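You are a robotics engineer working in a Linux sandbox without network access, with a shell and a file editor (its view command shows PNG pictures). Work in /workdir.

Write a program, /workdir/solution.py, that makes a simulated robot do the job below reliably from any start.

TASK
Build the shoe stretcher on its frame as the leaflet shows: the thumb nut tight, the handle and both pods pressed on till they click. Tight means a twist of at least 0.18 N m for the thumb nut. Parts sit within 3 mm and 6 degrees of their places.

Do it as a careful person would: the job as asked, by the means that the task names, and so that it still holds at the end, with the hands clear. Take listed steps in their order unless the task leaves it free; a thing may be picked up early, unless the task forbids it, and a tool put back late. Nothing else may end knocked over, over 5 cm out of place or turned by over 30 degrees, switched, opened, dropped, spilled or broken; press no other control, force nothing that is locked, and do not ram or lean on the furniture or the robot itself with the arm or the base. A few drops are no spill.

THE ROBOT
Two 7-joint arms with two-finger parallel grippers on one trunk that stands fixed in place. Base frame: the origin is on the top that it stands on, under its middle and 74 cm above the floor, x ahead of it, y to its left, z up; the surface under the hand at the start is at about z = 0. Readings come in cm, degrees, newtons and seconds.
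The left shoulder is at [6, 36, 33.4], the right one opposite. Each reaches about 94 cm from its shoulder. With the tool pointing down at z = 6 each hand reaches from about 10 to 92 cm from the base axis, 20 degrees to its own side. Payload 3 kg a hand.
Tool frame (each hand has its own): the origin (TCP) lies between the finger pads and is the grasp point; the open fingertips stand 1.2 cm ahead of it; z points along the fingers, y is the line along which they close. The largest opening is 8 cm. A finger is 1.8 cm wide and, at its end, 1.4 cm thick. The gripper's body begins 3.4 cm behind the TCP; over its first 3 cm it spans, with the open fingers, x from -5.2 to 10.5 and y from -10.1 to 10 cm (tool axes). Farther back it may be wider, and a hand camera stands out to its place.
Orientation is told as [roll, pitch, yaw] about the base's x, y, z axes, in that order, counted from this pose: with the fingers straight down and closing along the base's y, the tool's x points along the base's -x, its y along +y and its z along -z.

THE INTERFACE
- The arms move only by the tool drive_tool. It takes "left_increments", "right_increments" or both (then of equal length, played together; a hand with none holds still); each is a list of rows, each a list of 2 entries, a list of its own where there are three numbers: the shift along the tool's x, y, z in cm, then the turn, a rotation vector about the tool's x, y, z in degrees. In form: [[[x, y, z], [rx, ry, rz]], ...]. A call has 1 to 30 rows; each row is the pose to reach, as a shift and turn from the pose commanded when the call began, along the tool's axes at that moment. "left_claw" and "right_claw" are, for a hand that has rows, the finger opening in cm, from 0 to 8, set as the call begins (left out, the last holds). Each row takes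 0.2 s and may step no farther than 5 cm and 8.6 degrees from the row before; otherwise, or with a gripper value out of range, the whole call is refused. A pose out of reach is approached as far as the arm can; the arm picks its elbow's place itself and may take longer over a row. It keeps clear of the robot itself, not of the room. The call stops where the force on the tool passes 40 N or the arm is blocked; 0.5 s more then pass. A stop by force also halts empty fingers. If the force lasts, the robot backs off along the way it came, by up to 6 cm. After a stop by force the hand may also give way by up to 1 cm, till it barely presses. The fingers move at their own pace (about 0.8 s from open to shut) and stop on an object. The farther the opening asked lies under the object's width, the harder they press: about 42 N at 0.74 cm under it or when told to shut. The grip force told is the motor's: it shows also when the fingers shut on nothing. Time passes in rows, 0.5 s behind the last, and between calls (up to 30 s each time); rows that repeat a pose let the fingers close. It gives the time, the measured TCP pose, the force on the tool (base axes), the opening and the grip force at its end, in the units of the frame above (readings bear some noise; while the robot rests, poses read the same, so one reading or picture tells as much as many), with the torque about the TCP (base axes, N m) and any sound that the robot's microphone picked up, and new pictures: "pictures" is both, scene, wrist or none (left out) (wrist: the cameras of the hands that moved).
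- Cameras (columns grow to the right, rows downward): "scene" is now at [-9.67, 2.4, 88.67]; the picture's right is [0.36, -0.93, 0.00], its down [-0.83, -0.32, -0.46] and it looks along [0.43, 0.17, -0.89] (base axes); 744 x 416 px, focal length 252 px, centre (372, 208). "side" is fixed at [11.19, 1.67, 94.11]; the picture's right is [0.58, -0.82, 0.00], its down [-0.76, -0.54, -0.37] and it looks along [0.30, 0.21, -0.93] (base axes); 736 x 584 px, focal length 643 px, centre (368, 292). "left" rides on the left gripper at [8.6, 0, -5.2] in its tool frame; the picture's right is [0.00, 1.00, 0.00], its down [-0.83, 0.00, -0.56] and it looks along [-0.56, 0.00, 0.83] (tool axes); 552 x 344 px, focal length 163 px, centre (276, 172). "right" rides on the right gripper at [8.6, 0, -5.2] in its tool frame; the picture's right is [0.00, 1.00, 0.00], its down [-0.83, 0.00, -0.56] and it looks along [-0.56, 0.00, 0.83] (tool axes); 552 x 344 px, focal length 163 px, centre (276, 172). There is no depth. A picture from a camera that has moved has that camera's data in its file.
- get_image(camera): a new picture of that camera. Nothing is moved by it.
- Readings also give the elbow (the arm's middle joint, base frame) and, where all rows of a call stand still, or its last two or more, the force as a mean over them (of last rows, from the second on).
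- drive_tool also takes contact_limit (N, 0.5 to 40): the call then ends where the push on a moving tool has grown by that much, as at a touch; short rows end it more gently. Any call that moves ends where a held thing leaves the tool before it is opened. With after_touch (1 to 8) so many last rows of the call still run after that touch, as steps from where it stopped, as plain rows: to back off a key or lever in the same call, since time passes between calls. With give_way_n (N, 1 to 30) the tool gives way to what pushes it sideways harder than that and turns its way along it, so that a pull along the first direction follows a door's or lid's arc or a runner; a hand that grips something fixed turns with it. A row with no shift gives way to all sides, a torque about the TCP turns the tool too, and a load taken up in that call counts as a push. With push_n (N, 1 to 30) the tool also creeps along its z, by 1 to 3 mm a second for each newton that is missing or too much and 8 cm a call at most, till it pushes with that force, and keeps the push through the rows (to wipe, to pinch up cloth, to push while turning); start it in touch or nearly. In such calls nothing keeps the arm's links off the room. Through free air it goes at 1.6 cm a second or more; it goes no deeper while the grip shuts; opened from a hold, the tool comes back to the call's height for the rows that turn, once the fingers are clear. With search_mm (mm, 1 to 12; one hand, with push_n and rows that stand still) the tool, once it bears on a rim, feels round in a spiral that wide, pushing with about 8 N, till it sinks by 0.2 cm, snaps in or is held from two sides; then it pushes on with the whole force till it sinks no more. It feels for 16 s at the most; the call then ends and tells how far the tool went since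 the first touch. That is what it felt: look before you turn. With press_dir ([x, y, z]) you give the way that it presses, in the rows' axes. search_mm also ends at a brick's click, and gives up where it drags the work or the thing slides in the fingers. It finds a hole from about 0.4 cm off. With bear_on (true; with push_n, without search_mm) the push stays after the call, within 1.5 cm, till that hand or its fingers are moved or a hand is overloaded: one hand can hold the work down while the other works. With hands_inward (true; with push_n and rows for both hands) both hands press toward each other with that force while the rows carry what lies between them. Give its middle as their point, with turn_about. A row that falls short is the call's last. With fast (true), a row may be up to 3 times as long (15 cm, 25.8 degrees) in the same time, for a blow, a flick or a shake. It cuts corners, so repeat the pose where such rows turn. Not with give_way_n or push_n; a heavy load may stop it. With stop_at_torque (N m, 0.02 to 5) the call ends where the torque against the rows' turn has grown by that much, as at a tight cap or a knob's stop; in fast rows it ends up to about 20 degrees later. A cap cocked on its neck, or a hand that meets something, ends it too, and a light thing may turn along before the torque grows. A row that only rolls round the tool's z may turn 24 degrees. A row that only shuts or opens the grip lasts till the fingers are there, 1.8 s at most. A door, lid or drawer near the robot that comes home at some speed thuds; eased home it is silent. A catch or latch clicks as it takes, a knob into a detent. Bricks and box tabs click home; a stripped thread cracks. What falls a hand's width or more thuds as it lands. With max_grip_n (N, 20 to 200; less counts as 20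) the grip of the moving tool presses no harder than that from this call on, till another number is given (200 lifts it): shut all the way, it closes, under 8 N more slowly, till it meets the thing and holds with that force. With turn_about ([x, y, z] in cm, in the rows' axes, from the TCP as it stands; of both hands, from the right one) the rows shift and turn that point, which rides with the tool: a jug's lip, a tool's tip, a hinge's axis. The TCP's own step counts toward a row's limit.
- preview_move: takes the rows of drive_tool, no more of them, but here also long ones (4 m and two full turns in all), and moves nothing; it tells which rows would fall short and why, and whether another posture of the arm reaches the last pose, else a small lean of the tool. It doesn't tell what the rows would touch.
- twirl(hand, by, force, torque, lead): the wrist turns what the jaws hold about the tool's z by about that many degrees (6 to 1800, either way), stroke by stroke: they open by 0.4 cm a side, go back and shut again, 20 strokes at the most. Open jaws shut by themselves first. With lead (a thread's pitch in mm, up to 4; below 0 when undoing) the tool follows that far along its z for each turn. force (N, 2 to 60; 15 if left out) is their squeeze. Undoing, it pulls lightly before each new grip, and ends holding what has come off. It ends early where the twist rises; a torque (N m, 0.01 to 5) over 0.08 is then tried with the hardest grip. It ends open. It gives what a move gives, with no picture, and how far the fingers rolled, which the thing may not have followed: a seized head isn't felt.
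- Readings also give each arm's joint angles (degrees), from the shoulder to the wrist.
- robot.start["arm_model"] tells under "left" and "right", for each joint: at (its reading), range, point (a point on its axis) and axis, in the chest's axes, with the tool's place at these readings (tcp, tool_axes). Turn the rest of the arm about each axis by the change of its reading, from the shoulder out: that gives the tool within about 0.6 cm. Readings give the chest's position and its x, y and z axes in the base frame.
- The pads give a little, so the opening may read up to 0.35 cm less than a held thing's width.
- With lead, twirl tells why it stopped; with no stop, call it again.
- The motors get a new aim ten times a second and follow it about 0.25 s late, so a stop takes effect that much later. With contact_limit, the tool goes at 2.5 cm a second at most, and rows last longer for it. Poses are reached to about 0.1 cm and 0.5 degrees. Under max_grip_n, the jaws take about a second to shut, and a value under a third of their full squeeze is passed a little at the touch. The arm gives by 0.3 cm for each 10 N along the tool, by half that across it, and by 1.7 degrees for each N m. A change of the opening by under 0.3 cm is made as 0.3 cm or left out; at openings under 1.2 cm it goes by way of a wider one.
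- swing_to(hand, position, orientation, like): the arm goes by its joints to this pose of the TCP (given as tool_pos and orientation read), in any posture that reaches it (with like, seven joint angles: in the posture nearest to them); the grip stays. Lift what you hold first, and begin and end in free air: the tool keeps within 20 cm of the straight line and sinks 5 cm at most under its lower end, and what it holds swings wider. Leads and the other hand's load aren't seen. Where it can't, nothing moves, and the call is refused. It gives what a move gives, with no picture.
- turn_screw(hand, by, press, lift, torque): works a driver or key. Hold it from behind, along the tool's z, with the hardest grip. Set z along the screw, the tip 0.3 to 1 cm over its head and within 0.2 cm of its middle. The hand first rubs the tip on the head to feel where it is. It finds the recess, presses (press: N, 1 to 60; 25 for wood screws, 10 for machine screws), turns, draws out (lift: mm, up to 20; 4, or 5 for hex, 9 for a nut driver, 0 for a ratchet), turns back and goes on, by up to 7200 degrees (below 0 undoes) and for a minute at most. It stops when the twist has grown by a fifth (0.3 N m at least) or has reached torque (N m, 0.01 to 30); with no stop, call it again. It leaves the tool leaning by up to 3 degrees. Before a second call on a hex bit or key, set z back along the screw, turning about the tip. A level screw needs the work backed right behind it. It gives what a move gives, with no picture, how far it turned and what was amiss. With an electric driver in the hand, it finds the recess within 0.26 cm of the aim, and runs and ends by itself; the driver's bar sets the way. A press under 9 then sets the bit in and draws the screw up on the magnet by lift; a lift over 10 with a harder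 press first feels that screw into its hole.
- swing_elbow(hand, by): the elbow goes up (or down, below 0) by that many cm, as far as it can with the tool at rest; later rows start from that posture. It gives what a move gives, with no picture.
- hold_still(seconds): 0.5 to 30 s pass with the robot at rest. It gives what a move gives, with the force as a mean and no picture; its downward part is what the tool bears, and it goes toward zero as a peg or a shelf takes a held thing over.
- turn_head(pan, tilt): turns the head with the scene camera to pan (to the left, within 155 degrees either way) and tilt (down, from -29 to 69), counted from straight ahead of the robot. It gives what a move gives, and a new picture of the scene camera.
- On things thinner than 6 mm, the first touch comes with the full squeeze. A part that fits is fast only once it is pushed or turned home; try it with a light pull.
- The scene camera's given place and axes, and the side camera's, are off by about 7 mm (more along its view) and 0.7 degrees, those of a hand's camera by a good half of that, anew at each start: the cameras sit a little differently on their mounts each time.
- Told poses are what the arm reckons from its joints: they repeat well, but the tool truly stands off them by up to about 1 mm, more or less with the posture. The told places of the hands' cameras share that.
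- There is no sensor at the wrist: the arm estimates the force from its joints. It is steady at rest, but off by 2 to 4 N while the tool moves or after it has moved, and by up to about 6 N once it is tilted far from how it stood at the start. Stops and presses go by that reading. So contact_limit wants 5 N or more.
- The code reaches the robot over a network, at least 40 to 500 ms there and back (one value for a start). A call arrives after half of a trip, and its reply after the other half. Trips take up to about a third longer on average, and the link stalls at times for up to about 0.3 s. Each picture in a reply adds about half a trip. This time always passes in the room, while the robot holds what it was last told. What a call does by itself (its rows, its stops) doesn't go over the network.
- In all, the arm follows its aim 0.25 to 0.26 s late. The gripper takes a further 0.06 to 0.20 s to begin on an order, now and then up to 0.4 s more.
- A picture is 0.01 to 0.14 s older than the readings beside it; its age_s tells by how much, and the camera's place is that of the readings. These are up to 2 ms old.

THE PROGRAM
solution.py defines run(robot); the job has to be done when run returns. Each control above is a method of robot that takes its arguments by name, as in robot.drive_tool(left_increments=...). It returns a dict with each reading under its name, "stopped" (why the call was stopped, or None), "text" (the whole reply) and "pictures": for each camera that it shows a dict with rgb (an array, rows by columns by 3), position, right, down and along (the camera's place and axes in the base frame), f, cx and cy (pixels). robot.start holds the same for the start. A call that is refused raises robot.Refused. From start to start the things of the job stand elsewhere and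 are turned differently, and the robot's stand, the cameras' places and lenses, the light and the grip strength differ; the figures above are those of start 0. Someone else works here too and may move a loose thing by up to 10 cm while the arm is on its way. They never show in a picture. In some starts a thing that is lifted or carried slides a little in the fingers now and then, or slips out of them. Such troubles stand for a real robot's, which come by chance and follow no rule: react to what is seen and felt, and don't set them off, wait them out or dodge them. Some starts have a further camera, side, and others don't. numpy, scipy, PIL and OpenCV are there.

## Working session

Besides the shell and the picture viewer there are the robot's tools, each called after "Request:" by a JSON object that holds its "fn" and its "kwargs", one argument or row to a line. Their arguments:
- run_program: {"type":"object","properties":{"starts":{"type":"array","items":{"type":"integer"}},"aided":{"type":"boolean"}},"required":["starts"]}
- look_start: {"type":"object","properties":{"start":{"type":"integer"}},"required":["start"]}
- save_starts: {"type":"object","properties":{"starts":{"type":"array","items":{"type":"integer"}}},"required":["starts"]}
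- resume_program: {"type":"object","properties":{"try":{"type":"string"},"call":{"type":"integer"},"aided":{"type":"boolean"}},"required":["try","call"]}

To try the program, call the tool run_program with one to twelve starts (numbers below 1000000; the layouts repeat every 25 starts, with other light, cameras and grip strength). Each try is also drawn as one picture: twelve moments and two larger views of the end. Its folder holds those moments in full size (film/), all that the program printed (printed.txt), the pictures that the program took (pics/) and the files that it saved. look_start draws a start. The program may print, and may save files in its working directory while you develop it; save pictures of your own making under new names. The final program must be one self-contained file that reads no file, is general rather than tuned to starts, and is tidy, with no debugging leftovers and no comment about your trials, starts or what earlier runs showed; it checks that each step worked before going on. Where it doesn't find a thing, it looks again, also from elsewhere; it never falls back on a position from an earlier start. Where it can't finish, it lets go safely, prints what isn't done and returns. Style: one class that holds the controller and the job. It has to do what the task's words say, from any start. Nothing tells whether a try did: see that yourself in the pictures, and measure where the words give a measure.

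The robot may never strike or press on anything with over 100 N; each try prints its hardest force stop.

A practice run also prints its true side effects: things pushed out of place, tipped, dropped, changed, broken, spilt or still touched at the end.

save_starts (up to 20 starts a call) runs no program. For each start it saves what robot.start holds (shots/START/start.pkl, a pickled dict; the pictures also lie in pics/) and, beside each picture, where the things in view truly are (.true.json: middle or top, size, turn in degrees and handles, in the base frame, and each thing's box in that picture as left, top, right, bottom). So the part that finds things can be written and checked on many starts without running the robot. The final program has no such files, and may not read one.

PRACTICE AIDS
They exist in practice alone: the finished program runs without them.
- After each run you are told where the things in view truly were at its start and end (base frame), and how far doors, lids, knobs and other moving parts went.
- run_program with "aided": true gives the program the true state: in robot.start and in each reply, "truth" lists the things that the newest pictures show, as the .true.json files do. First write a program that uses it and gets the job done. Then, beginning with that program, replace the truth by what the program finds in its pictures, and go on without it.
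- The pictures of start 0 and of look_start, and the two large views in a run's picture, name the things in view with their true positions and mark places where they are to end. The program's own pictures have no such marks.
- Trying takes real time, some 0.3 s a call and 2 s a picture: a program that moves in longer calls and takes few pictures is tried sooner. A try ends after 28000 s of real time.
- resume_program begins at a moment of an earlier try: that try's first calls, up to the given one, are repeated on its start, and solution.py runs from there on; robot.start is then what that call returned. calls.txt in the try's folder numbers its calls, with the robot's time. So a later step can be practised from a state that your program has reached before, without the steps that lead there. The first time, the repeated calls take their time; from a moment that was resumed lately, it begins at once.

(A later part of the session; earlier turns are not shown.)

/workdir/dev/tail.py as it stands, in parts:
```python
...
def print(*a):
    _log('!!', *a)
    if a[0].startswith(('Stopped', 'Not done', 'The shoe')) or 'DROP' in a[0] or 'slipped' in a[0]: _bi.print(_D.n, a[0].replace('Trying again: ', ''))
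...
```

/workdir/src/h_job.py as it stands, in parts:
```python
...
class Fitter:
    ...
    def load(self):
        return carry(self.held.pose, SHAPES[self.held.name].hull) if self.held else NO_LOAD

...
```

```bash
cd /workdir; ls; ls runs | tail -30; wc -l src/*; cat src/h_job.py
```

```text
__pycache__
dev
mk.sh
pics
runs
shots
solution.py
src
start0
t_truth.py
035_start322
035_start323
035_start324
036_start326
036_start343
036_start347
037_start412
037_start413
037_start414
037_start415
037_start416
037_start417
037_start418
037_start419
037_start420
037_start421
037_start423
037_start424
038_start400
038_start401
038_start402
038_start403
038_start404
038_start405
038_start406
038_start407
038_start408
038_start409
038_start410
038_start424
   102 src/a_math.py
   171 src/b_shapes.py
    73 src/c_arm.py
   323 src/d_vision.py
   113 src/e_parts.py
   459 src/f_plan.py
   174 src/g_see.py
   579 src/h_job.py
  1994 total


# ---------------------------------------------------------------- the robot at work

SURVEY = ((-16, -2, 19, 0), (2, -2, 14, 0), (24, -2, 19, 0), (29, -1, 19, -90), (3, -1, 14, -90), (-15, -1, 19, -90),
          (-14, -4, 19, -179), (0, 1, 14, -179), (22, -1, 19, -179))
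SWEEP = ((0.2, 0.2), (0.2, 0.5), (0.2, 0.8), (0.5, 0.8), (0.8, 0.8), (0.75, 0.5), (0.8, 0.2), (0.5, 0.2))
PROBES = ((0, 0), (0, 0), (0.17, 0), (-0.17, 0), (0, 0.17), (0, -0.17))
SEATED = 0.22
SHOWN = 0.37
TIGHT = 0.18
TWIST = 0.3


class Fitter:
    """Drives the arms through the job, one at a time. A step that goes wrong raises RuntimeError and is tried afresh."""

    def __init__(self, robot):
        self.robot, self.state = robot, robot.start
        self.troubles = (RuntimeError, robot.Refused)
        self.arms = [arm_of(robot.start, hand) for hand in ("left", "right")]
        self.world = {}
        self.lost, self.stuck, self.fast = set(PARTS), set(), set()
        self.leads = {}
        self.mounted = []
        self.held = None
        self.clicks = 0
        self.misses, self.doubts = Counter(), Counter()
        self.rng = np.random.default_rng(0)

    # ------------------------------------------------------------ moving

    def reading(self, key):
        return self.state[f"{self.arm.hand}_{key}"]

    @property
    def tool(self):
        return tool_pose(self.reading("tool_pos"), *self.reading("orientation"))

    @property
    def joints(self):
        return np.array([self.reading("joint angles")], float)

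    @property
    def opening(self):
        return self.reading("opening")

    @property
    def load(self):
        return carry(self.held.pose, SHAPES[self.held.name].hull) if self.held else NO_LOAD

    def ground(self):
        return terrain(self.world, [self.held.name] if self.held else [])

    def listen(self, reply):
        self.clicks += any(word in str(reply.get("heard")) for word in ("snap", "click"))

    def note(self, state):
        """Takes in the reply to a move and notices a part that has slipped."""
        self.state = state
        self.listen(state)
        if self.held and (self.opening < 0.3 or "left the tool" in (state["stopped"] or "")):
            name = self.held.name
            self.world[name], self.held = self.tool @ self.held.pose, None
            self.lost.add(name)
            raise RuntimeError(f"the {name} slipped out of the fingers")

    def drive(self, path, opening=None, **options):
        """Plays poses as rows and tells whether all of them were played."""
        if opening is not None:
            options[f"{self.arm.hand}_claw"] = float(np.clip(opening, 0, 8))
        for first in range(0, len(path), 20):
            rows = [step_of(inv(self.tool) @ T).reshape(2, 3).tolist() for T in path[first:first + 20]]
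            self.note(self.robot.drive_tool(**{f"{self.arm.hand}_increments": rows}, **options))
            if self.state["stopped"] or any("out of reach" in key for key in self.state):
                return False
        return True

    def move(self, *goals, **options):
        return self.drive(through(self.tool, *goals), **options)

    def ease(self, goal, force=8, step=0.35):
        """Moves gently, creeping over the last of the way, and stops at a touch."""
        path = [self.tool, *line(self.tool, goal, step, 2)]
        return self.drive(path[1:-2] + line(path[-3:][0], goal, 0.12, 2), contact_limit=force)

    def set_fingers(self, opening):
        self.drive([self.tool], opening)

    def travel(self, goal, ahead=(), opening=None, hint=np.zeros((0, 7))):
        """Goes to a pose clear of everything, in a posture from which the poses ahead can be followed."""
        ground = self.ground()
        for _ in range(3):
            now = leeway(self.arm, ground, self.joints)[0]
            for way in ways(ground, self.tool, goal, max(self.opening, opening or 0), self.load):
                least, joints = follow(self.arm, ground, self.joints, through(self.tool, *way, goal))
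                if least[0] > min(0, now - 0.2) and follow(self.arm, ground, joints, ahead)[0] > 0:
                    if way[0][2, 3] > self.tool[2, 3] + 0.3:
                        self.move(way[0])
                    if self.move(*way[1:], goal, opening=opening):
                        return
                    break
            if not self.swing(ground, *arrivals(self.arm, ground, goal, ahead, hint)):
                break
            if self.move(*way_out(self.arm, ground, goal, self.load)[::-1], goal, opening=opening):
                return
        raise RuntimeError("no way to a pose was found")

    def swing(self, ground, ends, leeways):
        """Swings the arm, high over the table, into one of some postures; tells whether it got there."""
        for tried in range(min(len(ends) + 1, 4) if len(ends) else 0):
            self.drive(way_out(self.arm, ground, self.tool, self.load))
            for stops in islice(swings(self.arm, ground, self.joints[0], ends, leeways), tried, tried + 1):
                with suppress(self.robot.Refused):
                    for joints, tool in zip(stops, forward(self.arm, stops)[0]):
                        angles = Rotation.from_matrix((tool @ DOWN)[:3, :3]).as_euler("xyz", degrees=True)
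                        self.note(self.robot.swing_to(hand=self.arm.hand, position=tool[:3, 3].tolist(),
                                                      orientation=angles.tolist(), like=joints.tolist()))
                    return True
        return False

    def park(self):
        parked = np.array([PARKED[self.arm.hand]], float)
        if not self.swing(self.ground(), parked, np.zeros(1)):
            self.travel(forward(self.arm, parked)[0][0])

    def use(self, arm):
        if arm is not self.arm:
            self.park()
            self.arm = arm

    def visit(self, goals, onward, opening):
        """Takes an arm to one of some poses, from which it can go on by a shift; gives that pose."""
        ground = self.ground()
        for arm in sorted(self.arms, key=lambda arm: arm is not self.arm):
            costs = cramp(arm, ground, goals, opening, opening) + turns_between(self.tool[None], goals)[0] / 45 + goals[:, 2, 3] / 2
            for goal in goals[np.argsort(costs)[:min(np.isfinite(costs).sum(), 5)]]:
                ahead = through(goal, shifted(goal, onward))
                if len(arrivals(arm, ground, goal, ahead, self.joints)[0]):
                    with suppress(RuntimeError):
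                        self.use(arm)
                        self.travel(goal, ahead, opening)
                        return goal
        raise RuntimeError("no arm gets to a place")

    # ------------------------------------------------------------ looking

    def look(self):
        reply = self.robot.get_image(camera=self.arm.hand)
        self.listen(reply)
        return make_view(reply["pictures"][self.arm.hand], self.tool, self.opening, self.arm.mount)

    def peek(self, place, yaws):
        """A list with a picture of a place, taken with one of some headings of the hand; empty if no arm gets there."""
        with suppress(RuntimeError):
            self.visit(lookouts(self.ground(), place, yaws), 0 * UP, 8)
            return [self.look()]
        return []

    def place(self, name, T):
        """Notes where a thing is. If it lies on its holder, that and the other part on it have come along."""
        before, self.world[name] = self.world.get(name, T), T
        self.lost.discard(name)
        if on_holder(name, self.world):
            holder, choices = HOLDERS[name][0], holders_under(name, T)
            old = self.world.get(holder, choices[0])
            self.world[holder] = min(choices, key=lambda H: apart(H, old)[1])
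            for other in mates(name, self.world) if apart(before, T)[0] > 0.8 else ():
                self.world[other] = self.world[holder] @ inv(old) @ self.world[other]

    def search(self, name, views, area, hints=(), tries=(0,), leniency=0):
        """Looks for a thing in an area of the pictures, once for each looseness. A doubtful match is kept as a lead."""
        others, fits = {other: T for other, T in self.world.items() if other not in self.lost}, []
        hints = [*hints] + [H @ pose((HOLDERS[name][1], 0, 0)) @ PARTS[name].stances[0]
                            for other in mates(name, others) for H in holders_under(other, others[other])]
        for loose in tries:
            fits.append(best_in(name, stance_groups(name, name in self.world, loose), views, area, others, loose, self.rng, hints))
            if fits[-1][0] > FOUND:
                break
        score, self.leads[name] = max(fits, key=lambda fit: fit[0])
        if score > FOUND - leniency:
            self.place(name, self.leads.pop(name))
        return name not in self.leads

    def bench(self):
        return self.world["frame"][:2, 3] + ((-30, -27), (29, 38))

    def survey(self):
        """Finds the frame, sets the cameras right by it and finds the parts round it."""
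        left, right = self.arms
        self.arm = right
        self.move(at_height(self.tool, 36), forward(right, np.array([PARKED["right"]]))[0][0])
        self.arm = left
        for (x, leniency), y in product(((36, 0), (42, 0.1), (31, 0.2)), (22, 45, 0)):
            self.move(tool_pose((x, y, 32)))
            if self.search("frame", [self.look()], ((15, y - 42), (55, y + 42)), leniency=leniency):
                break
        else:
            raise RuntimeError("the frame was not found")
        views = []
        for dy, dx, z, yaw in SURVEY:
            x, y = self.world["frame"][:2, 3] + (dx, dy)
            self.move(tool_pose((x, y, z), yaw=max(yaw, np.degrees(np.arctan2(y - 36, x - 6)) - 200)))
            views.append(self.look())
        _, self.world["frame"], left.mount = calibrate(self.world["frame"], views, left.mount, self.rng)
        views += self.calibrate_right()
        for name in ("spindle", "wheel", "handle", "yoke", *HALVES, "heel", "nut", *SOCKETS):
            self.search(name, views, self.bench(), tries=(0, 0, 0))

    def calibrate_right(self):
        """Sets the right hand's camera right and gives its pictures. That arm stays unused if it can't see the frame well."""
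        frame, right, views = self.world["frame"], self.arms.pop(), []
        if norm(frame[:2, 3] - right.base) < 75:
            self.use(right)
            for yaw in (-90, 0, 90, 170):
                with suppress(RuntimeError):
                    self.travel(tool_pose((*frame[:2, 3] - (0, 3), 15), yaw=yaw))
                    views.append(self.look())
        if len(views) > 2:
            fit, _, right.mount = calibrate(frame, views, right.mount, self.rng)
            if fit > 0.55:
                self.arms.append(right)
                return views
        self.use(self.arms[0])
        return []

    def find(self, name):
        """Looks for a part from several sides of the place where it seemed to be, and then all over the bench."""
        views, lead = [], self.leads.pop(name, self.world.get(name))
        centre, hints = carry(lead, SHAPES[name].centre), [lead]
        seat = nearest_seat(name, lead, self.world["frame"])
        for yaw in heading(self.tool @ DOWN) + np.array([0, -90, 90, 180]):
            for view in self.peek(centre, yaw + np.array([0, -30, 30])):
                views.append(view)
                if norm((seat[:3, 3] - centre)[:2]) < 8:
                    hints.append(seated_seen(name, seat, self.world, view)[1])
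                if len(views) > 1 and self.search(name, views, (centre - 13, centre + 13), hints, [int(len(views) > 2)]):
                    return
        low, high = self.bench()
        for shares in SWEEP:
            views += self.peek(np.r_[low + (high - low) * self.rng.normal(shares, 0.04), 0], np.arange(0, 360, 45))
        hints.append(self.leads.get(name, lead))
        if not self.search(name, views, self.bench(), hints, (0, 0, 0, 1, 1), 0.08 * min(self.doubts[name], 4)):
            self.doubts[name] += 1
            raise RuntimeError(f"the {name} was not found")

    def measure(self):
        """The pose of the held part and that of its seat, both from one picture."""
        held, view = self.held, self.look()
        held.support, self.world[held.name] = held_seen(held.name, self.tool @ held.pose, self.world, view)
        held.pose = inv(self.tool) @ self.world[held.name]
        frame = assembly_seen(self.world, self.mounted, view)
        return self.world[held.name], nearest_seat(held.name, self.world[held.name], frame)

    def track(self, view):
        """The frame's pose in a picture. It has play in its tray, so its place and that of all on it are kept up."""
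        frame = assembly_seen(self.world, self.mounted, view)
        level = at_height(pose(frame[:3, 3], yaw=heading(frame)), 0)
        motion = self.world["frame"] @ nudge(step_of(inv(self.world["frame"]) @ level) / 2) @ inv(self.world["frame"])
        self.world.update({other: motion @ self.world[other] for other in ("frame", *self.mounted)})
        return frame

    def check(self, name):
        """How far a part that was let go still is from its seat."""
        view = self.look()
        seat = nearest_seat(name, self.world[name], self.track(view))
        score, T = seated_seen(name, seat, self.world, view)
        if score < SHOWN:
            self.lost.add(name)
            raise RuntimeError(f"the {name} does not show on its seat")
        self.world[name] = T
        return lag(name, T, seat, way_of(name, self.world))

    # ------------------------------------------------------------ taking and putting down

    def approach(self, name, move):
        """Hovers over a part and gives the tool pose that meets it, or None if it no longer lies as the move has it."""
        hover = backed(move.take)
        self.use(move.arm)
        self.travel(hover, through(hover, move.take) + move.path, move.grip.opening, move.postures)
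        seen = still_there(name, self.world, self.look(), 0.15 + 0.08 * self.doubts[name], self.rng)
        if seen is None:
            self.doubts[name] += 1
            self.lost.add(name)
            return None
        self.world[name] = min(seen @ PARTS[name].alike, key=lambda T: apart(T @ move.grip.tool, move.take)[1])
        take = self.world[name] @ move.grip.tool
        shift, turn = apart(take, move.take)
        if shift > 0.6 or turn > 12:
            return None
        self.move(backed(take, 3))
        return take

    def shove(self, name, move, start):
        slide = move.put[:3, 3] - move.take[:3, 3]
        self.lost.add(name)
        clear = self.ease(start)
        if clear:
            self.ease(shifted(start, slide), 12)
            self.world[name] = move.end
            self.move(shifted(self.tool, -0.4 * unit(slide)))
        self.back_out()
        if not clear:
            raise RuntimeError(f"the fingers did not get behind the {name}")
        self.lost.update(move.near)
        for other in move.near:
            self.find(other)

    def pick(self, name, grip, take):
        """Takes hold of a part; one that is stuck on the frame is drawn off."""
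        if self.ease(take, 10) or apart(self.tool, take)[0] < 0.35:
            self.set_fingers(0)
        if not max(grip.width - 0.7, 0.3) < self.opening < grip.width + grip.play:
            self.set_fingers(grip.opening)
            self.back_out()
            raise RuntimeError(f"the {name} did not come between the fingers")
        _, T = best_fit(name, [take @ grip.holds], self.look(), self.world, (0.15, 0.15, 0.04, 1.5, 1.5, 4), None)
        self.held = Record(name=name, grip=grip, origin=take @ grip.holds, pose=inv(self.tool) @ T)
        if name in self.stuck:
            self.stuck.remove(name)
            self.ease(shifted(self.tool, -way_of(name, self.world) * (PARTS[name].gate + GATE_GAP)), 15)

    def let_go(self, gap):
        name = self.held.name
        self.world[name], self.held = self.tool @ self.held.pose, None
        self.set_fingers(self.opening + gap)

    def back_out(self):
        self.drive(line(self.tool, backed(self.tool), 1.2, 2))

    def put_down(self, end):
        name = self.held.name
        self.travel(raised(end @ inv(self.held.pose), 2), [end @ inv(self.held.pose)])
        self.measure()
        put = end @ inv(self.held.pose)
        self.move(raised(put, 1))
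        self.ease(raised(put, -0.05))
        self.let_go(1.2)
        self.back_out()
        self.world[name] = end

    def put_back(self):
        """Puts the held part down where it was taken or, failing that, on whatever lies under it."""
        with suppress(*self.troubles):
            self.put_down(self.held.origin)
        if self.held:
            self.ease(raised(self.tool, -carry(self.tool, self.load)[:, 2].min()))
            self.let_go(1.2)
            self.back_out()

    # ------------------------------------------------------------ mounting

    def aim(self, name, way, aside):
        """Brings the held part in line with its seat, just before it meets anything; gives its lag.

        Tiny moves stick, so each correction comes with a run-up.
        """
        item = PARTS[name]
        for remaining in range(4, -1, -1):
            T, seat = self.measure()
            if apart(self.held.pose, self.held.grip.holds)[1] > 20 or self.held.support < SHOWN:
                raise RuntimeError(f"the {name} has turned in the fingers")
            goal = shifted(seat, aside - way * (item.gate + GATE_GAP))
            miss = carry(goal, item.lead) - carry(T, item.lead)
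            straight = apart(T, goal)[1] < item.lax
            if not remaining or (straight and norm(np.cross(miss, way)) < 0.07 and abs(miss @ way) < 0.3):
                return lag(name, T, seat, way)
            tool = shifted(self.tool, miss) if straight else goal @ inv(self.held.pose)
            self.move(shifted(tool, -way * RUN_UP), tool)

    def advance(self, name, way, distance, force, step):
        """Moves the held part along its way till it touches; gives its lag."""
        self.ease(shifted(self.tool, way * distance), force, step)
        return lag(name, *self.measure(), way)

    def feel(self, name, way, force, reach):
        """Feels round with the held part till it sinks in; gives its lag."""
        self.push(way, force, search_mm=reach)
        return lag(name, *self.measure(), way)

    def insert(self, name, move):
        """Brings the held part onto its pins or into its hole, and on as far as it goes under a light push."""
        item, way = PARTS[name], way_of(name, self.world)
        before = shifted(move.put, -way * (item.gate + GATE_GAP + RUN_UP - item.drop))
        self.travel(before, through(before, move.put))
        inside = item.gate - item.entry
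        for _ in range(4):
            probe = np.insert(PROBES[self.misses[name] % len(PROBES)], np.abs(item.way).argmax(), 0)
            left = self.aim(name, way, self.world["frame"][:3, :3] @ probe)
            left = self.feel(name, way, 18, 3) if name == "handle" else self.advance(name, way, left - inside, 7, 0.15)
            if inside + 0.25 < left and name in ("heel", "yoke", *SOCKETS):
                left = self.feel(name, way, 10, 4)
            elif inside + 0.25 < left < item.gate - 0.12:
                left = self.advance(name, way, left - inside, 13, 0.15)
            if left < inside + 0.25:
                break
            self.misses[name] += 1
            self.move(shifted(self.tool, -way * (item.gate + GATE_GAP + RUN_UP - left)))
        else:
            raise RuntimeError(f"the {name} would not go on")
        for force in (9, 14):
            if left > item.drop + 0.15 and name not in ("nut", *SOCKETS):
                left = self.advance(name, way, left - item.drop, force, 0.3)

    def shake_down(self, name):
        """Swings a toe half to and fro between the open fingers till it finds its short pin."""
        middle = self.tool
        for reach in (0.5, 0.9):
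            if self.check(name) > 0.5:
                for side in (1, -1, 0):
                    self.ease(middle @ pose((0, side * reach, 0)), 7, 0.15)

    def push(self, way, force=30, **options):
        self.drive([self.tool] * 15, push_n=force, press_dir=(way @ self.tool[:3, :3]).tolist(), **options)

    def press(self, name):
        """Presses a part home with the shut fingers."""
        way, clicks = way_of(name, self.world), self.clicks
        seat = seat_of(name, self.world)
        point = carry(seat, PARTS[name].press) - way * lag(name, self.world[name], seat, way)
        level = abs(way[2]) < 0.5
        touch = point + (0.6 * UP - 0.95 * way if level else 1.2 * UP)
        start = self.visit(np.array([tool_pose(touch - 2 * way, yaw=heading(self.world["frame"]) + yaw)
                                     for yaw in range(0, 360, 180 if level else 30)]), 2.5 * way, 0)
        self.ease(shifted(start, 2.1 * way))
        if name in CLICKING:
            self.push(way)
        else:
            self.ease(shifted(self.tool, way * PARTS[name].gate), 15, 0.15)
        self.move(start, raised(start, 2))
        if self.clicks > clicks:
            self.fast.add(name)

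    def tighten(self):
        """Turns the nut, which is between the fingers, down its stud. The twist counts only with the fingers clear of the pins."""
        seat = seat_of("nut", self.world)[:3, 3]
        for height in (1.4, 1.2, *[1.05] * 6):
            self.note(self.robot.twirl(hand=self.arm.hand, by=720, force=20, torque=TWIST, lead=1.0))
            why = self.state["stopped"] or ""
            twist = TWIST if "torque asked" in why else max(map(float, re.findall(r"([\d.]+) N m", why)), default=0)
            if twist > 1.2 * TIGHT and self.tool[2, 3] > seat[2] + 0.75:
                self.fast.add("nut")
            if "nut" in self.fast or self.opening < 1:
                break
            self.set_fingers(3.7)
            self.move(tool_pose(seat + height * UP, yaw=heading(self.tool @ DOWN)))

    def mount(self, name, move):
        """Mounts the held part and lets go of it."""
        clicks = self.clicks
        self.insert(name, move)
        if name == "handle" and self.clicks == clicks:
            self.push(way_of(name, self.world))
        if self.clicks > clicks:
            self.fast.add(name)
        if name == "nut":
            self.world[name], self.held = self.tool @ self.held.pose, None
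            self.tighten()
        elif name in HALVES:
            self.let_go(0.5)
            self.shake_down(name)
        else:
            self.let_go(0.7)
        self.back_out()

    def home(self, name):
        """Whether a part is home: a click tells that, else the picture does, and the nut has to be tight as well."""
        if name in CLICKING and name in self.fast:
            self.track(self.look())
            return True
        return self.check(name) < SEATED and (name in self.fast or name not in ("nut", *CLICKING))

    def finish(self, name):
        """Presses or turns a part that is on its way till it is home."""
        for remaining in range(3, -1, -1):
            if self.home(name):
                self.world[name] = nearest_seat(name, self.world[name], self.world["frame"])
                self.mounted.append(name)
                return
            if remaining and name == "nut":
                grip = PARTS[name].grips[0]
                goal = self.visit(backed(self.world[name] @ PARTS[name].alike @ grip.tool, 4.9), -4.5 * UP, grip.opening)
                self.fast.discard(name)
                self.ease(backed(goal, -4.5))
                self.tighten()
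                self.back_out()
            elif remaining:
                self.press(name)
        self.lost.add(name)
        if name != "nut":
            self.stuck.add(name)
        raise RuntimeError(f"the {name} would not go home")

    # ------------------------------------------------------------ the job

    def carry_out(self, name, move):
        """Shoves a part, or takes it and mounts it or puts it down elsewhere. If that fails, it goes back where it was."""
        try:
            take = self.approach(name, move)
            if take is None:
                print(f"The {name} does not lie where it seemed to.")
            elif move.kind == "shove":
                self.shove(name, move, take)
            elif move.kind == "mount":
                self.pick(name, move.grip, take)
                self.mount(name, move)
            else:
                self.pick(name, move.grip, take)
                self.put_down(move.end)
                if move.kind == "right":
                    self.lost.add(name)
            return take is not None
        except self.troubles:
            self.lost.add(name)
            move.arm.mishaps.append(move.take)
            if self.held:
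                move.arm.mishaps.append(move.put)
                self.put_back()
            raise

    def bring_on(self, name):
        if name in self.lost:
            self.find(name)
        if not engaged(name, self.world):
            self.stuck.discard(name)
        if name in self.stuck or not engaged(name, self.world):
            move = next_move(self.arms, name, self.world, name in self.stuck)
            if not move:
                self.lost.add(name)
                self.stuck.discard(name)
                raise RuntimeError(f"there is no way to take the {name}")
            if not self.carry_out(name, move) or move.kind != "mount":
                return
        self.finish(name)

    def prepare(self, name):
        """Makes sure of a part's place, and takes a small part out of a place that the assembly would wall in."""
        for _ in range(4):
            try:
                if name in self.lost:
                    self.find(name)
                move = name in ("heel", "nut", *SOCKETS) and early_move(self.arms, name, self.world)
                if not move or (self.carry_out(name, move) and move.kind == "stage"):
                    return
            except self.troubles as trouble:
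                print(f"Trying again: {trouble}.")

    def work(self):
        self.survey()
        for name in sorted(ORDER, key=lambda name: name not in self.lost):
            self.prepare(name)
        for name in ORDER:
            for _ in range(16):
                try:
                    self.bring_on(name)
                except self.troubles as trouble:
                    print(f"Trying again: {trouble}.")
                if name in self.mounted:
                    break
            else:
                raise RuntimeError(f"the {name} could not be mounted")

    def run(self):
        try:
            self.work()
        except self.troubles as trouble:
            print(f"Stopped: {trouble}.")
        with suppress(*self.troubles):
            if self.held:
                self.put_back()
            if "frame" in self.world:
                self.drive(way_out(self.arm, self.ground(), self.tool))
        missing = [name for name in ORDER if name not in self.mounted]
        print(f"Not done: {', '.join(missing)}." if missing else "The shoe stretcher is built.")


def run(robot):
    Fitter(robot).run()
```

```bash
cd /workdir; cat dev/tail.py; cat dev/lg.sh dev/ms.sh dev/dig.sh; python - <<'E'
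import pickle
t=pickle.load(open('runs/038_start403/texts.pkl','rb'))
for c,x in t:
    if 300<=c<=312: print(c, x[:900].replace('\n',' | ')); print()
E
```

```text
# ======================= development tail (never in the final file)
import pickle as _pk, time as _tm, traceback as _tb, builtins as _bi
np.set_printoptions(precision=2, suppress=True, linewidth=220)
_TN = {'left toe half':'left half','right toe half':'right half','heel block':'heel','cone spindle':'spindle','knurled wheel':'wheel','yoke plate':'yoke','thumb nut':'nut','stretcher handle':'handle','white bunion pod':'white pod','blue bunion pod':'blue pod','stretcher frame':'frame','spindle rest':'rest','fittings board':'board'}
_D = Record(n=0, clock=0, truth={}, f=None, looks=[], me=None, texts=[])
def _log(*a):
    if _D.f is None: _D.f = open('log.txt', 'w')
    _bi.print('%3d %5.0f' % (_D.n, _D.clock), *a, file=_D.f, flush=True)
def print(*a):
    _log('!!', *a)
    if a[0].startswith(('Stopped', 'Not done', 'The shoe')) or 'DROP' in a[0] or 'slipped' in a[0]: _bi.print(_D.n, a[0].replace('Trying again: ', ''))
def _ori(T): return ','.join('%d' % round(x) for x in Rotation.from_matrix((T @ DOWN)[:3, :3]).as_euler('xyz', degrees=True))
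def _tr(name):
    t = _D.truth.get(name)
    return '' if not t else 'TRUE@%d %s' % (t[0], ' '.join(str(v) for k, v in t[1].items() if k in ('centre', 'yaw', 'tilt')))
class _Robot:
    def __init__(s, r): s.r = r; s.start = r.start; s.Refused = r.Refused
    def __getattr__(s, k):
        def f(**kw):
            _D.n += 1
            try: l = getattr(s.r, k)(**kw)
            except s.Refused as e: _log(k, 'REFUSED', str(e)[:200]); raise
            T = l.get('truth') or []
            for t in (T['things'] if isinstance(T, dict) else T):
                if t['name'] in _TN: _D.truth[_TN[t['name']]] = (_D.n, t)
            if 'left_tool_pos' in l:
                _D.clock = l['clock']
                extra = {a: str(v)[:150] for a, v in l.items() if not (a.startswith(('left_', 'right_', 'chest', 'head', 'stopped in')) or a in ('text', 'pictures', 'truth', 'clock', 'stopped', 'stops so far') or 'joints allow' in a)}
                h = kw.get('hand') or ('right' if 'right_increments' in kw else 'left')
                o = {a: (len(v) if 'incr' in a else np.round(v, 1).tolist() if not isinstance(v, str) else v) for a, v in kw.items() if a not in ('hand', 'position', 'orientation', 'like')}
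                _log('  .', h[0].upper(), k[:5], ' '.join('%s=%s' % (a.replace(h + '_', '')[:4], v) for a, v in o.items()), '>', l[h + '_tool_pos'], l[h + '_orientation'], 'F', l[h + '_ft_force'], 'o', l[h + '_opening'], 'q', ' '.join('%d' % x for x in l[h + '_joint angles']), 'STOP ' + l['stopped'][:90] if l['stopped'] else '', extra or '')
                _D.texts.append((_D.n, l['text']))
            return l
        return f
def _wrap(name, after):
    own = hasattr(Fitter, name)
    old = getattr(Fitter, name) if own else globals()[name]
    def new(*a, **k):
        t = _tm.process_time(); r = old(*a, **k); after(r, _tm.process_time() - t, *a, **k); return r
    setattr(Fitter, name, new) if own else globals().__setitem__(name, new)
def _mv(r, t, chain, name, *a): _log('PLAN', name, r and '%s c%.1f take %s %s put %s %s w%.1f n%d' % (r.arm.hand + ' ' + r.kind, r.cost, r.take[:3, 3], _ori(r.take), r.put[:3, 3], _ori(r.put), r.grip.opening, len(r.path)), '%.1fs' % t)
_wrap('next_move', _mv); _wrap('early_move', _mv)
_wrap('sighting', lambda r, t, name, c, v, w: _log('SEE', name, '%.2f' % r[0], carry(r[1], SHAPES[name].centre), 'hd %.0f up %s' % (heading(r[1]), r[1][2, :3]), len(v), _tr(name)))
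_wrap('look', lambda r, t, me: _D.looks.append(dict(n=_D.n, tool=r.tool, opening=me.opening, mount=me.arm.mount, hand=me.arm.hand, world=dict(me.world), held=me.held and dict(vars(me.held)), truth={k: v[1] for k, v in _D.truth.items() if v[0] == _D.n})))
def _meas(r, t, me):
    T, seat = r; n = me.held.name; way = way_of(n, me.world); L = PARTS[n].lead; miss = carry(seat, L) - carry(T, L)
    fr = carry(seat, L) - carry(nearest_seat(n, T, me.world['frame']), L)
    _log('MEAS', n, 's%.2f' % me.held.support, 'slid', step_of(me.held.pose @ me.held.grip.tool).round(2), 'miss', miss, step_of(seat @ inv(T))[3:].round(1), 'fr', fr, 'c', carry(T, SHAPES[n].centre), _tr(n))
_wrap('measure', _meas)
_wrap('seated_seen', lambda r, t, name, seat, w, v: _log('SEAT', name, 's%.2f' % r[0], 'off', carry(r[1], PARTS[name].lead) - carry(seat, PARTS[name].lead), step_of(r[1] @ inv(seat))[3:].round(1), _tr(name)))
_run = run
def run(robot):
    try: (_main if '_main' in globals() else _run)(_Robot(robot))
    except Exception: _log(_tb.format_exc()); _bi.print(_tb.format_exc()[-120:])
    finally:
        _log('END cpu %.0f' % _tm.process_time()); _pk.dump(_D.looks, open('looks.pkl', 'wb')); _pk.dump(_D.texts, open('texts.pkl', 'wb'))
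#!/bin/bash
# lg.sh run from to : log lines in a call range
awk -v a=$2 -v b=$3 '$1>=a && $1<=b' /workdir/runs/$1/log.txt | grep -v "get_i" | sed -e 's/ drive incr=/ /; s/stopped in row/r/; s/the commanded pose is now.*//; s/, /,/g; s/  */ /g' | cut -c1-${4:-215}
#!/bin/bash
# ms.sh run from to [width]: measurements and contacts only
/workdir/dev/lg.sh $1 $2 $3 300 | sed -e 's/ q [-0-9 ]*//; s/STOP r \([0-9]*\) ([a-z ]*):/STOP\1/; s/the force on the tool changed by as much as was asked.*//; s/TRUE@[0-9]*/T/; s/\[ /[/g; s/ \]/]/g; s/\b0\././g' | awk '/MEAS|SEAT|SEE|PLAN|cont|push|heard|twirl|STOP|claw=.0? |!!/' | cut -c1-${4:-165}
#!/bin/bash
# dig.sh NNN : digest of a run
cd /workdir
for r in runs/$1_*; do echo "== ${r#runs/}" $(grep -h '!!' $r/log.txt | sed -e 's/ *[0-9]* !! /:/; s/Trying again: //; s/does not lie where it seemed to/moved/; s/slipped out of the fingers/slip/; s/The shoe.*//; s/[Tt]he //g' | tr '\n' ' ') $(grep -h 'END' $r/log.txt | sed 's/.*END//') "| tw" $(grep " twirl" $r/log.txt | tail -n +4 | sed -e "s/.*\[[0-9.]*, [0-9.]*, \([0-9.]*\)\] \[.*F .* o \([0-9.]*\) q [-0-9 ]*/\1 /; s/STOP the twist at the wrist rose to the torque asked for/TQ/; s/STOP it turns too hard, or the strokes slip, at about/HARD/; s/{'fingers rolled': '//; s/.0', 'strokes': '/:/; s/'.*//")
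grep -h "passed its limit\|blocked\|leant\|REFUSED\|out of reach\|crack\|thud" $r/log.txt | sed -e 's/ q [-0-9 ]*//; s/stopped in row/r/; s/the force on the tool passed its limit at//; s/(the readings.*//; s/  */ /g' | cut -c1-190 | head -3; done
300 clock: 743.6 | left_tool_pos: [26.28, 69.91, 36.22] | left_orientation: [0.1, -0.2, -0.9] | left_ft_force: [1.0, -1.9, -1.0] | left_moment: [0.28, 0.1, 0.12] | left_opening: 3.19 | left_grip_force: 0.1 | left_joint angles: [-25.1, -33.0, -30.0, 142.0, -17.0, 68.0, -45.3] | left_elbow: [-5.9, 35.01, 63.8] | right_tool_pos: [33.46, 1.04, 7.05] | right_orientation: [0.1, 73.9, -149.6] | right_ft_force: [-1.4, -2.3, 1.2] | right_moment: [0.33, 0.17, 0.44] | right_opening: 1.44 | right_grip_force: 33.8 | right_joint angles: [23.8, 29.2, 35.4, 154.9, -151.4, 80.9, -15.3] | right_elbow: [23.62, -23.0, 57.69] | right joints allow a turn about the tool's z of: [150.0, -210.0] | chest position: [-0.02, 0.0, 33.39] | chest axes: [[1.0, 0.0, 0.0], [0.0, 1.0, 0.0], [0.0, 0.0, 1.0]] | head pan, tilt: [21.7, 63.8]

302 clock: 745.4 | left_tool_pos: [26.28, 69.91, 36.23] | left_orientation: [0.1, -0.2, -0.9] | left_ft_force: [1.1, -1.9, -1.2] | left_moment: [0.28, 0.1, 0.13] | left_opening: 3.19 | left_grip_force: 0.1 | left_joint angles: [-25.1, -33.0, -30.0, 142.0, -17.0, 68.0, -45.3] | left_elbow: [-5.9, 35.01, 63.8] | right_tool_pos: [33.56, 1.01, 6.62] | right_orientation: [0.1, 74.4, -149.8] | right_ft_force: [-1.2, -2.5, 11.2] | right_moment: [0.34, 0.01, 0.4] | right_opening: 1.42 | right_grip_force: 33.8 | right_joint angles: [24.2, 30.5, 34.7, 154.6, -151.9, 82.4, -15.2] | right_elbow: [23.98, -22.7, 57.22] | right joints allow a turn about the tool's z of: [150.0, -210.0] | chest position: [-0.02, 0.0, 33.39] | chest axes: [[1.0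, 0.0, 0.0001], [0.0, 1.0, 0.0], [-0.0001, 0.0, 1.0]] | head pan, tilt: [21.7, 63.8]

304 clock: 747.4 | left_tool_pos: [26.29, 69.91, 36.22] | left_orientation: [0.1, -0.2, -0.9] | left_ft_force: [1.1, -1.8, -1.1] | left_moment: [0.28, 0.1, 0.12] | left_opening: 3.19 | left_grip_force: 0.1 | left_joint angles: [-25.1, -33.0, -30.0, 142.0, -17.0, 68.0, -45.3] | left_elbow: [-5.9, 35.01, 63.8] | right_tool_pos: [33.52, 0.97, 6.63] | right_orientation: [-0.1, 74.2, -150.0] | right_ft_force: [-0.8, -1.7, 2.2] | right_moment: [0.21, 0.19, 0.23] | right_opening: 1.42 | right_grip_force: 33.3 | right_joint angles: [24.2, 30.3, 34.8, 154.7, -151.7, 82.0, -15.1] | right_elbow: [23.89, -22.81, 57.3] | right joints allow a turn about the tool's z of: [150.0, -210.0] | chest position: [-0.02, 0.0, 33.39] | chest axes: [[1.0, 0.0, 0.0], [0.0, 1.0, 0.0], [0.0, 0.0, 1.0]] | head pan, tilt: [21.7, 63.8] | stopped in row 3 (right hand): the force on the tool changed by as much as was asked; the commanded pose now lies on the row's l

306 clock: 758.1 | left_tool_pos: [26.29, 69.91, 36.22] | left_orientation: [0.1, -0.2, -0.9] | left_ft_force: [1.1, -2.0, -1.1] | left_mean force: [1.11, -1.89, -1.13] | left_moment: [0.29, 0.1, 0.12] | left_opening: 3.19 | left_grip_force: 0.1 | left_joint angles: [-25.1, -33.0, -30.0, 142.0, -17.0, 68.0, -45.3] | left_elbow: [-5.9, 35.01, 63.8] | right_tool_pos: [33.18, 1.09, 6.37] | right_orientation: [2.8, 74.2, -146.7] | right_ft_force: [-1.2, -1.5, 3.4] | right_mean force: [-1.08, -1.9, 8.3] | right_moment: [0.38, 0.11, 0.26] | right_opening: 0.0 | right_grip_force: 26.4 | right_joint angles: [25.6, 30.7, 34.1, 154.6, -151.5, 82.5, -15.5] | right_elbow: [23.9, -22.3, 57.1] | right joints allow a turn about the tool's z of: [150.0, -210.0] | the right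 tool went since the first touch: [-0.31, 0.11, -0.25] | chest position: [-0.02, 0.0, 33.39] | chest axes: [[1.0, 0.0, 0.0], [0.0, 1.0, 0.0], [0.0, 0.0, 1.0]] | head pan, tilt: [21.7,

307 clock: 759.4 | left_tool_pos: [26.29, 69.91, 36.22] | left_orientation: [0.1, -0.2, -0.9] | left_ft_force: [1.2, -1.9, -1.2] | left_moment: [0.28, 0.11, 0.12] | left_opening: 3.19 | left_grip_force: 0.1 | left_joint angles: [-25.1, -33.0, -30.0, 142.0, -17.0, 68.0, -45.3] | left_elbow: [-5.9, 35.01, 63.8] | right_tool_pos: [33.22, 1.02, 7.3] | right_orientation: [2.8, 74.2, -146.8] | right_ft_force: [-0.7, -1.5, 0.5] | right_moment: [0.44, 0.14, 0.27] | right_opening: 0.0 | right_grip_force: 27.3 | right_joint angles: [25.0, 28.5, 34.9, 155.3, -150.7, 81.0, -15.5] | right_elbow: [22.98, -22.81, 57.99] | right joints allow a turn about the tool's z of: [150.0, -200.0] | chest position: [-0.02, 0.0, 33.39] | chest axes: [[1.0, 0.0, 0.0], [0.0, 1.0, 0.0], [0.0, 0.0, 1.0]] | head pan, tilt: [21.7, 63.8]

308 clock: 762.5 | left_tool_pos: [26.28, 69.91, 36.22] | left_orientation: [0.1, -0.2, -0.9] | left_ft_force: [1.0, -2.1, -1.1] | left_moment: [0.29, 0.07, 0.11] | left_opening: 3.19 | left_grip_force: 0.0 | left_joint angles: [-25.1, -33.0, -30.0, 142.0, -17.0, 68.0, -45.3] | left_elbow: [-5.9, 35.01, 63.8] | right_tool_pos: [35.45, 2.57, 16.34] | right_orientation: [0.0, -0.1, -146.5] | right_ft_force: [-1.4, -1.1, -0.1] | right_moment: [0.18, -0.11, -0.15] | right_opening: 7.97 | right_grip_force: 0.0 | right_joint angles: [-4.2, 10.1, 55.7, 139.7, -14.3, 35.5, -150.7] | right_elbow: [16.6, -29.89, 63.7] | right joints allow a turn about the tool's z of: [270.0, -90.0] | chest position: [-0.02, 0.0, 33.39] | chest axes: [[1.0, 0.0, 0.0], [0.0, 1.0, 0.0], [0.0, 0.0, 1.0]] | head pan, tilt: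 [21.7, 63.8]

310 clock: 765.7 | left_tool_pos: [26.29, 69.91, 36.22] | left_orientation: [0.1, -0.2, -0.9] | left_ft_force: [1.2, -2.2, -1.0] | left_moment: [0.3, 0.09, 0.11] | left_opening: 3.19 | left_grip_force: 0.0 | left_joint angles: [-25.1, -33.0, -30.0, 142.0, -17.0, 68.0, -45.3] | left_elbow: [-5.9, 35.01, 63.8] | right_tool_pos: [35.56, 0.56, 16.18] | right_orientation: [-0.3, 0.0, 153.0] | right_ft_force: [-0.7, -0.9, 2.6] | right_moment: [0.24, 0.03, -0.09] | right_opening: 7.97 | right_grip_force: 0.2 | right_joint angles: [1.2, 5.4, 49.1, 143.1, -7.4, 33.3, -96.7] | right_elbow: [14.2, -29.62, 64.31] | right joints allow a turn about the tool's z of: [210.0, -150.0] | chest position: [-0.02, 0.0, 33.39] | chest axes: [[1.0, 0.0, 0.0], [0.0, 1.0, 0.0], [0.0, 0.0, 1.0]] | head pan, tilt: [21.7, 63.8]
```

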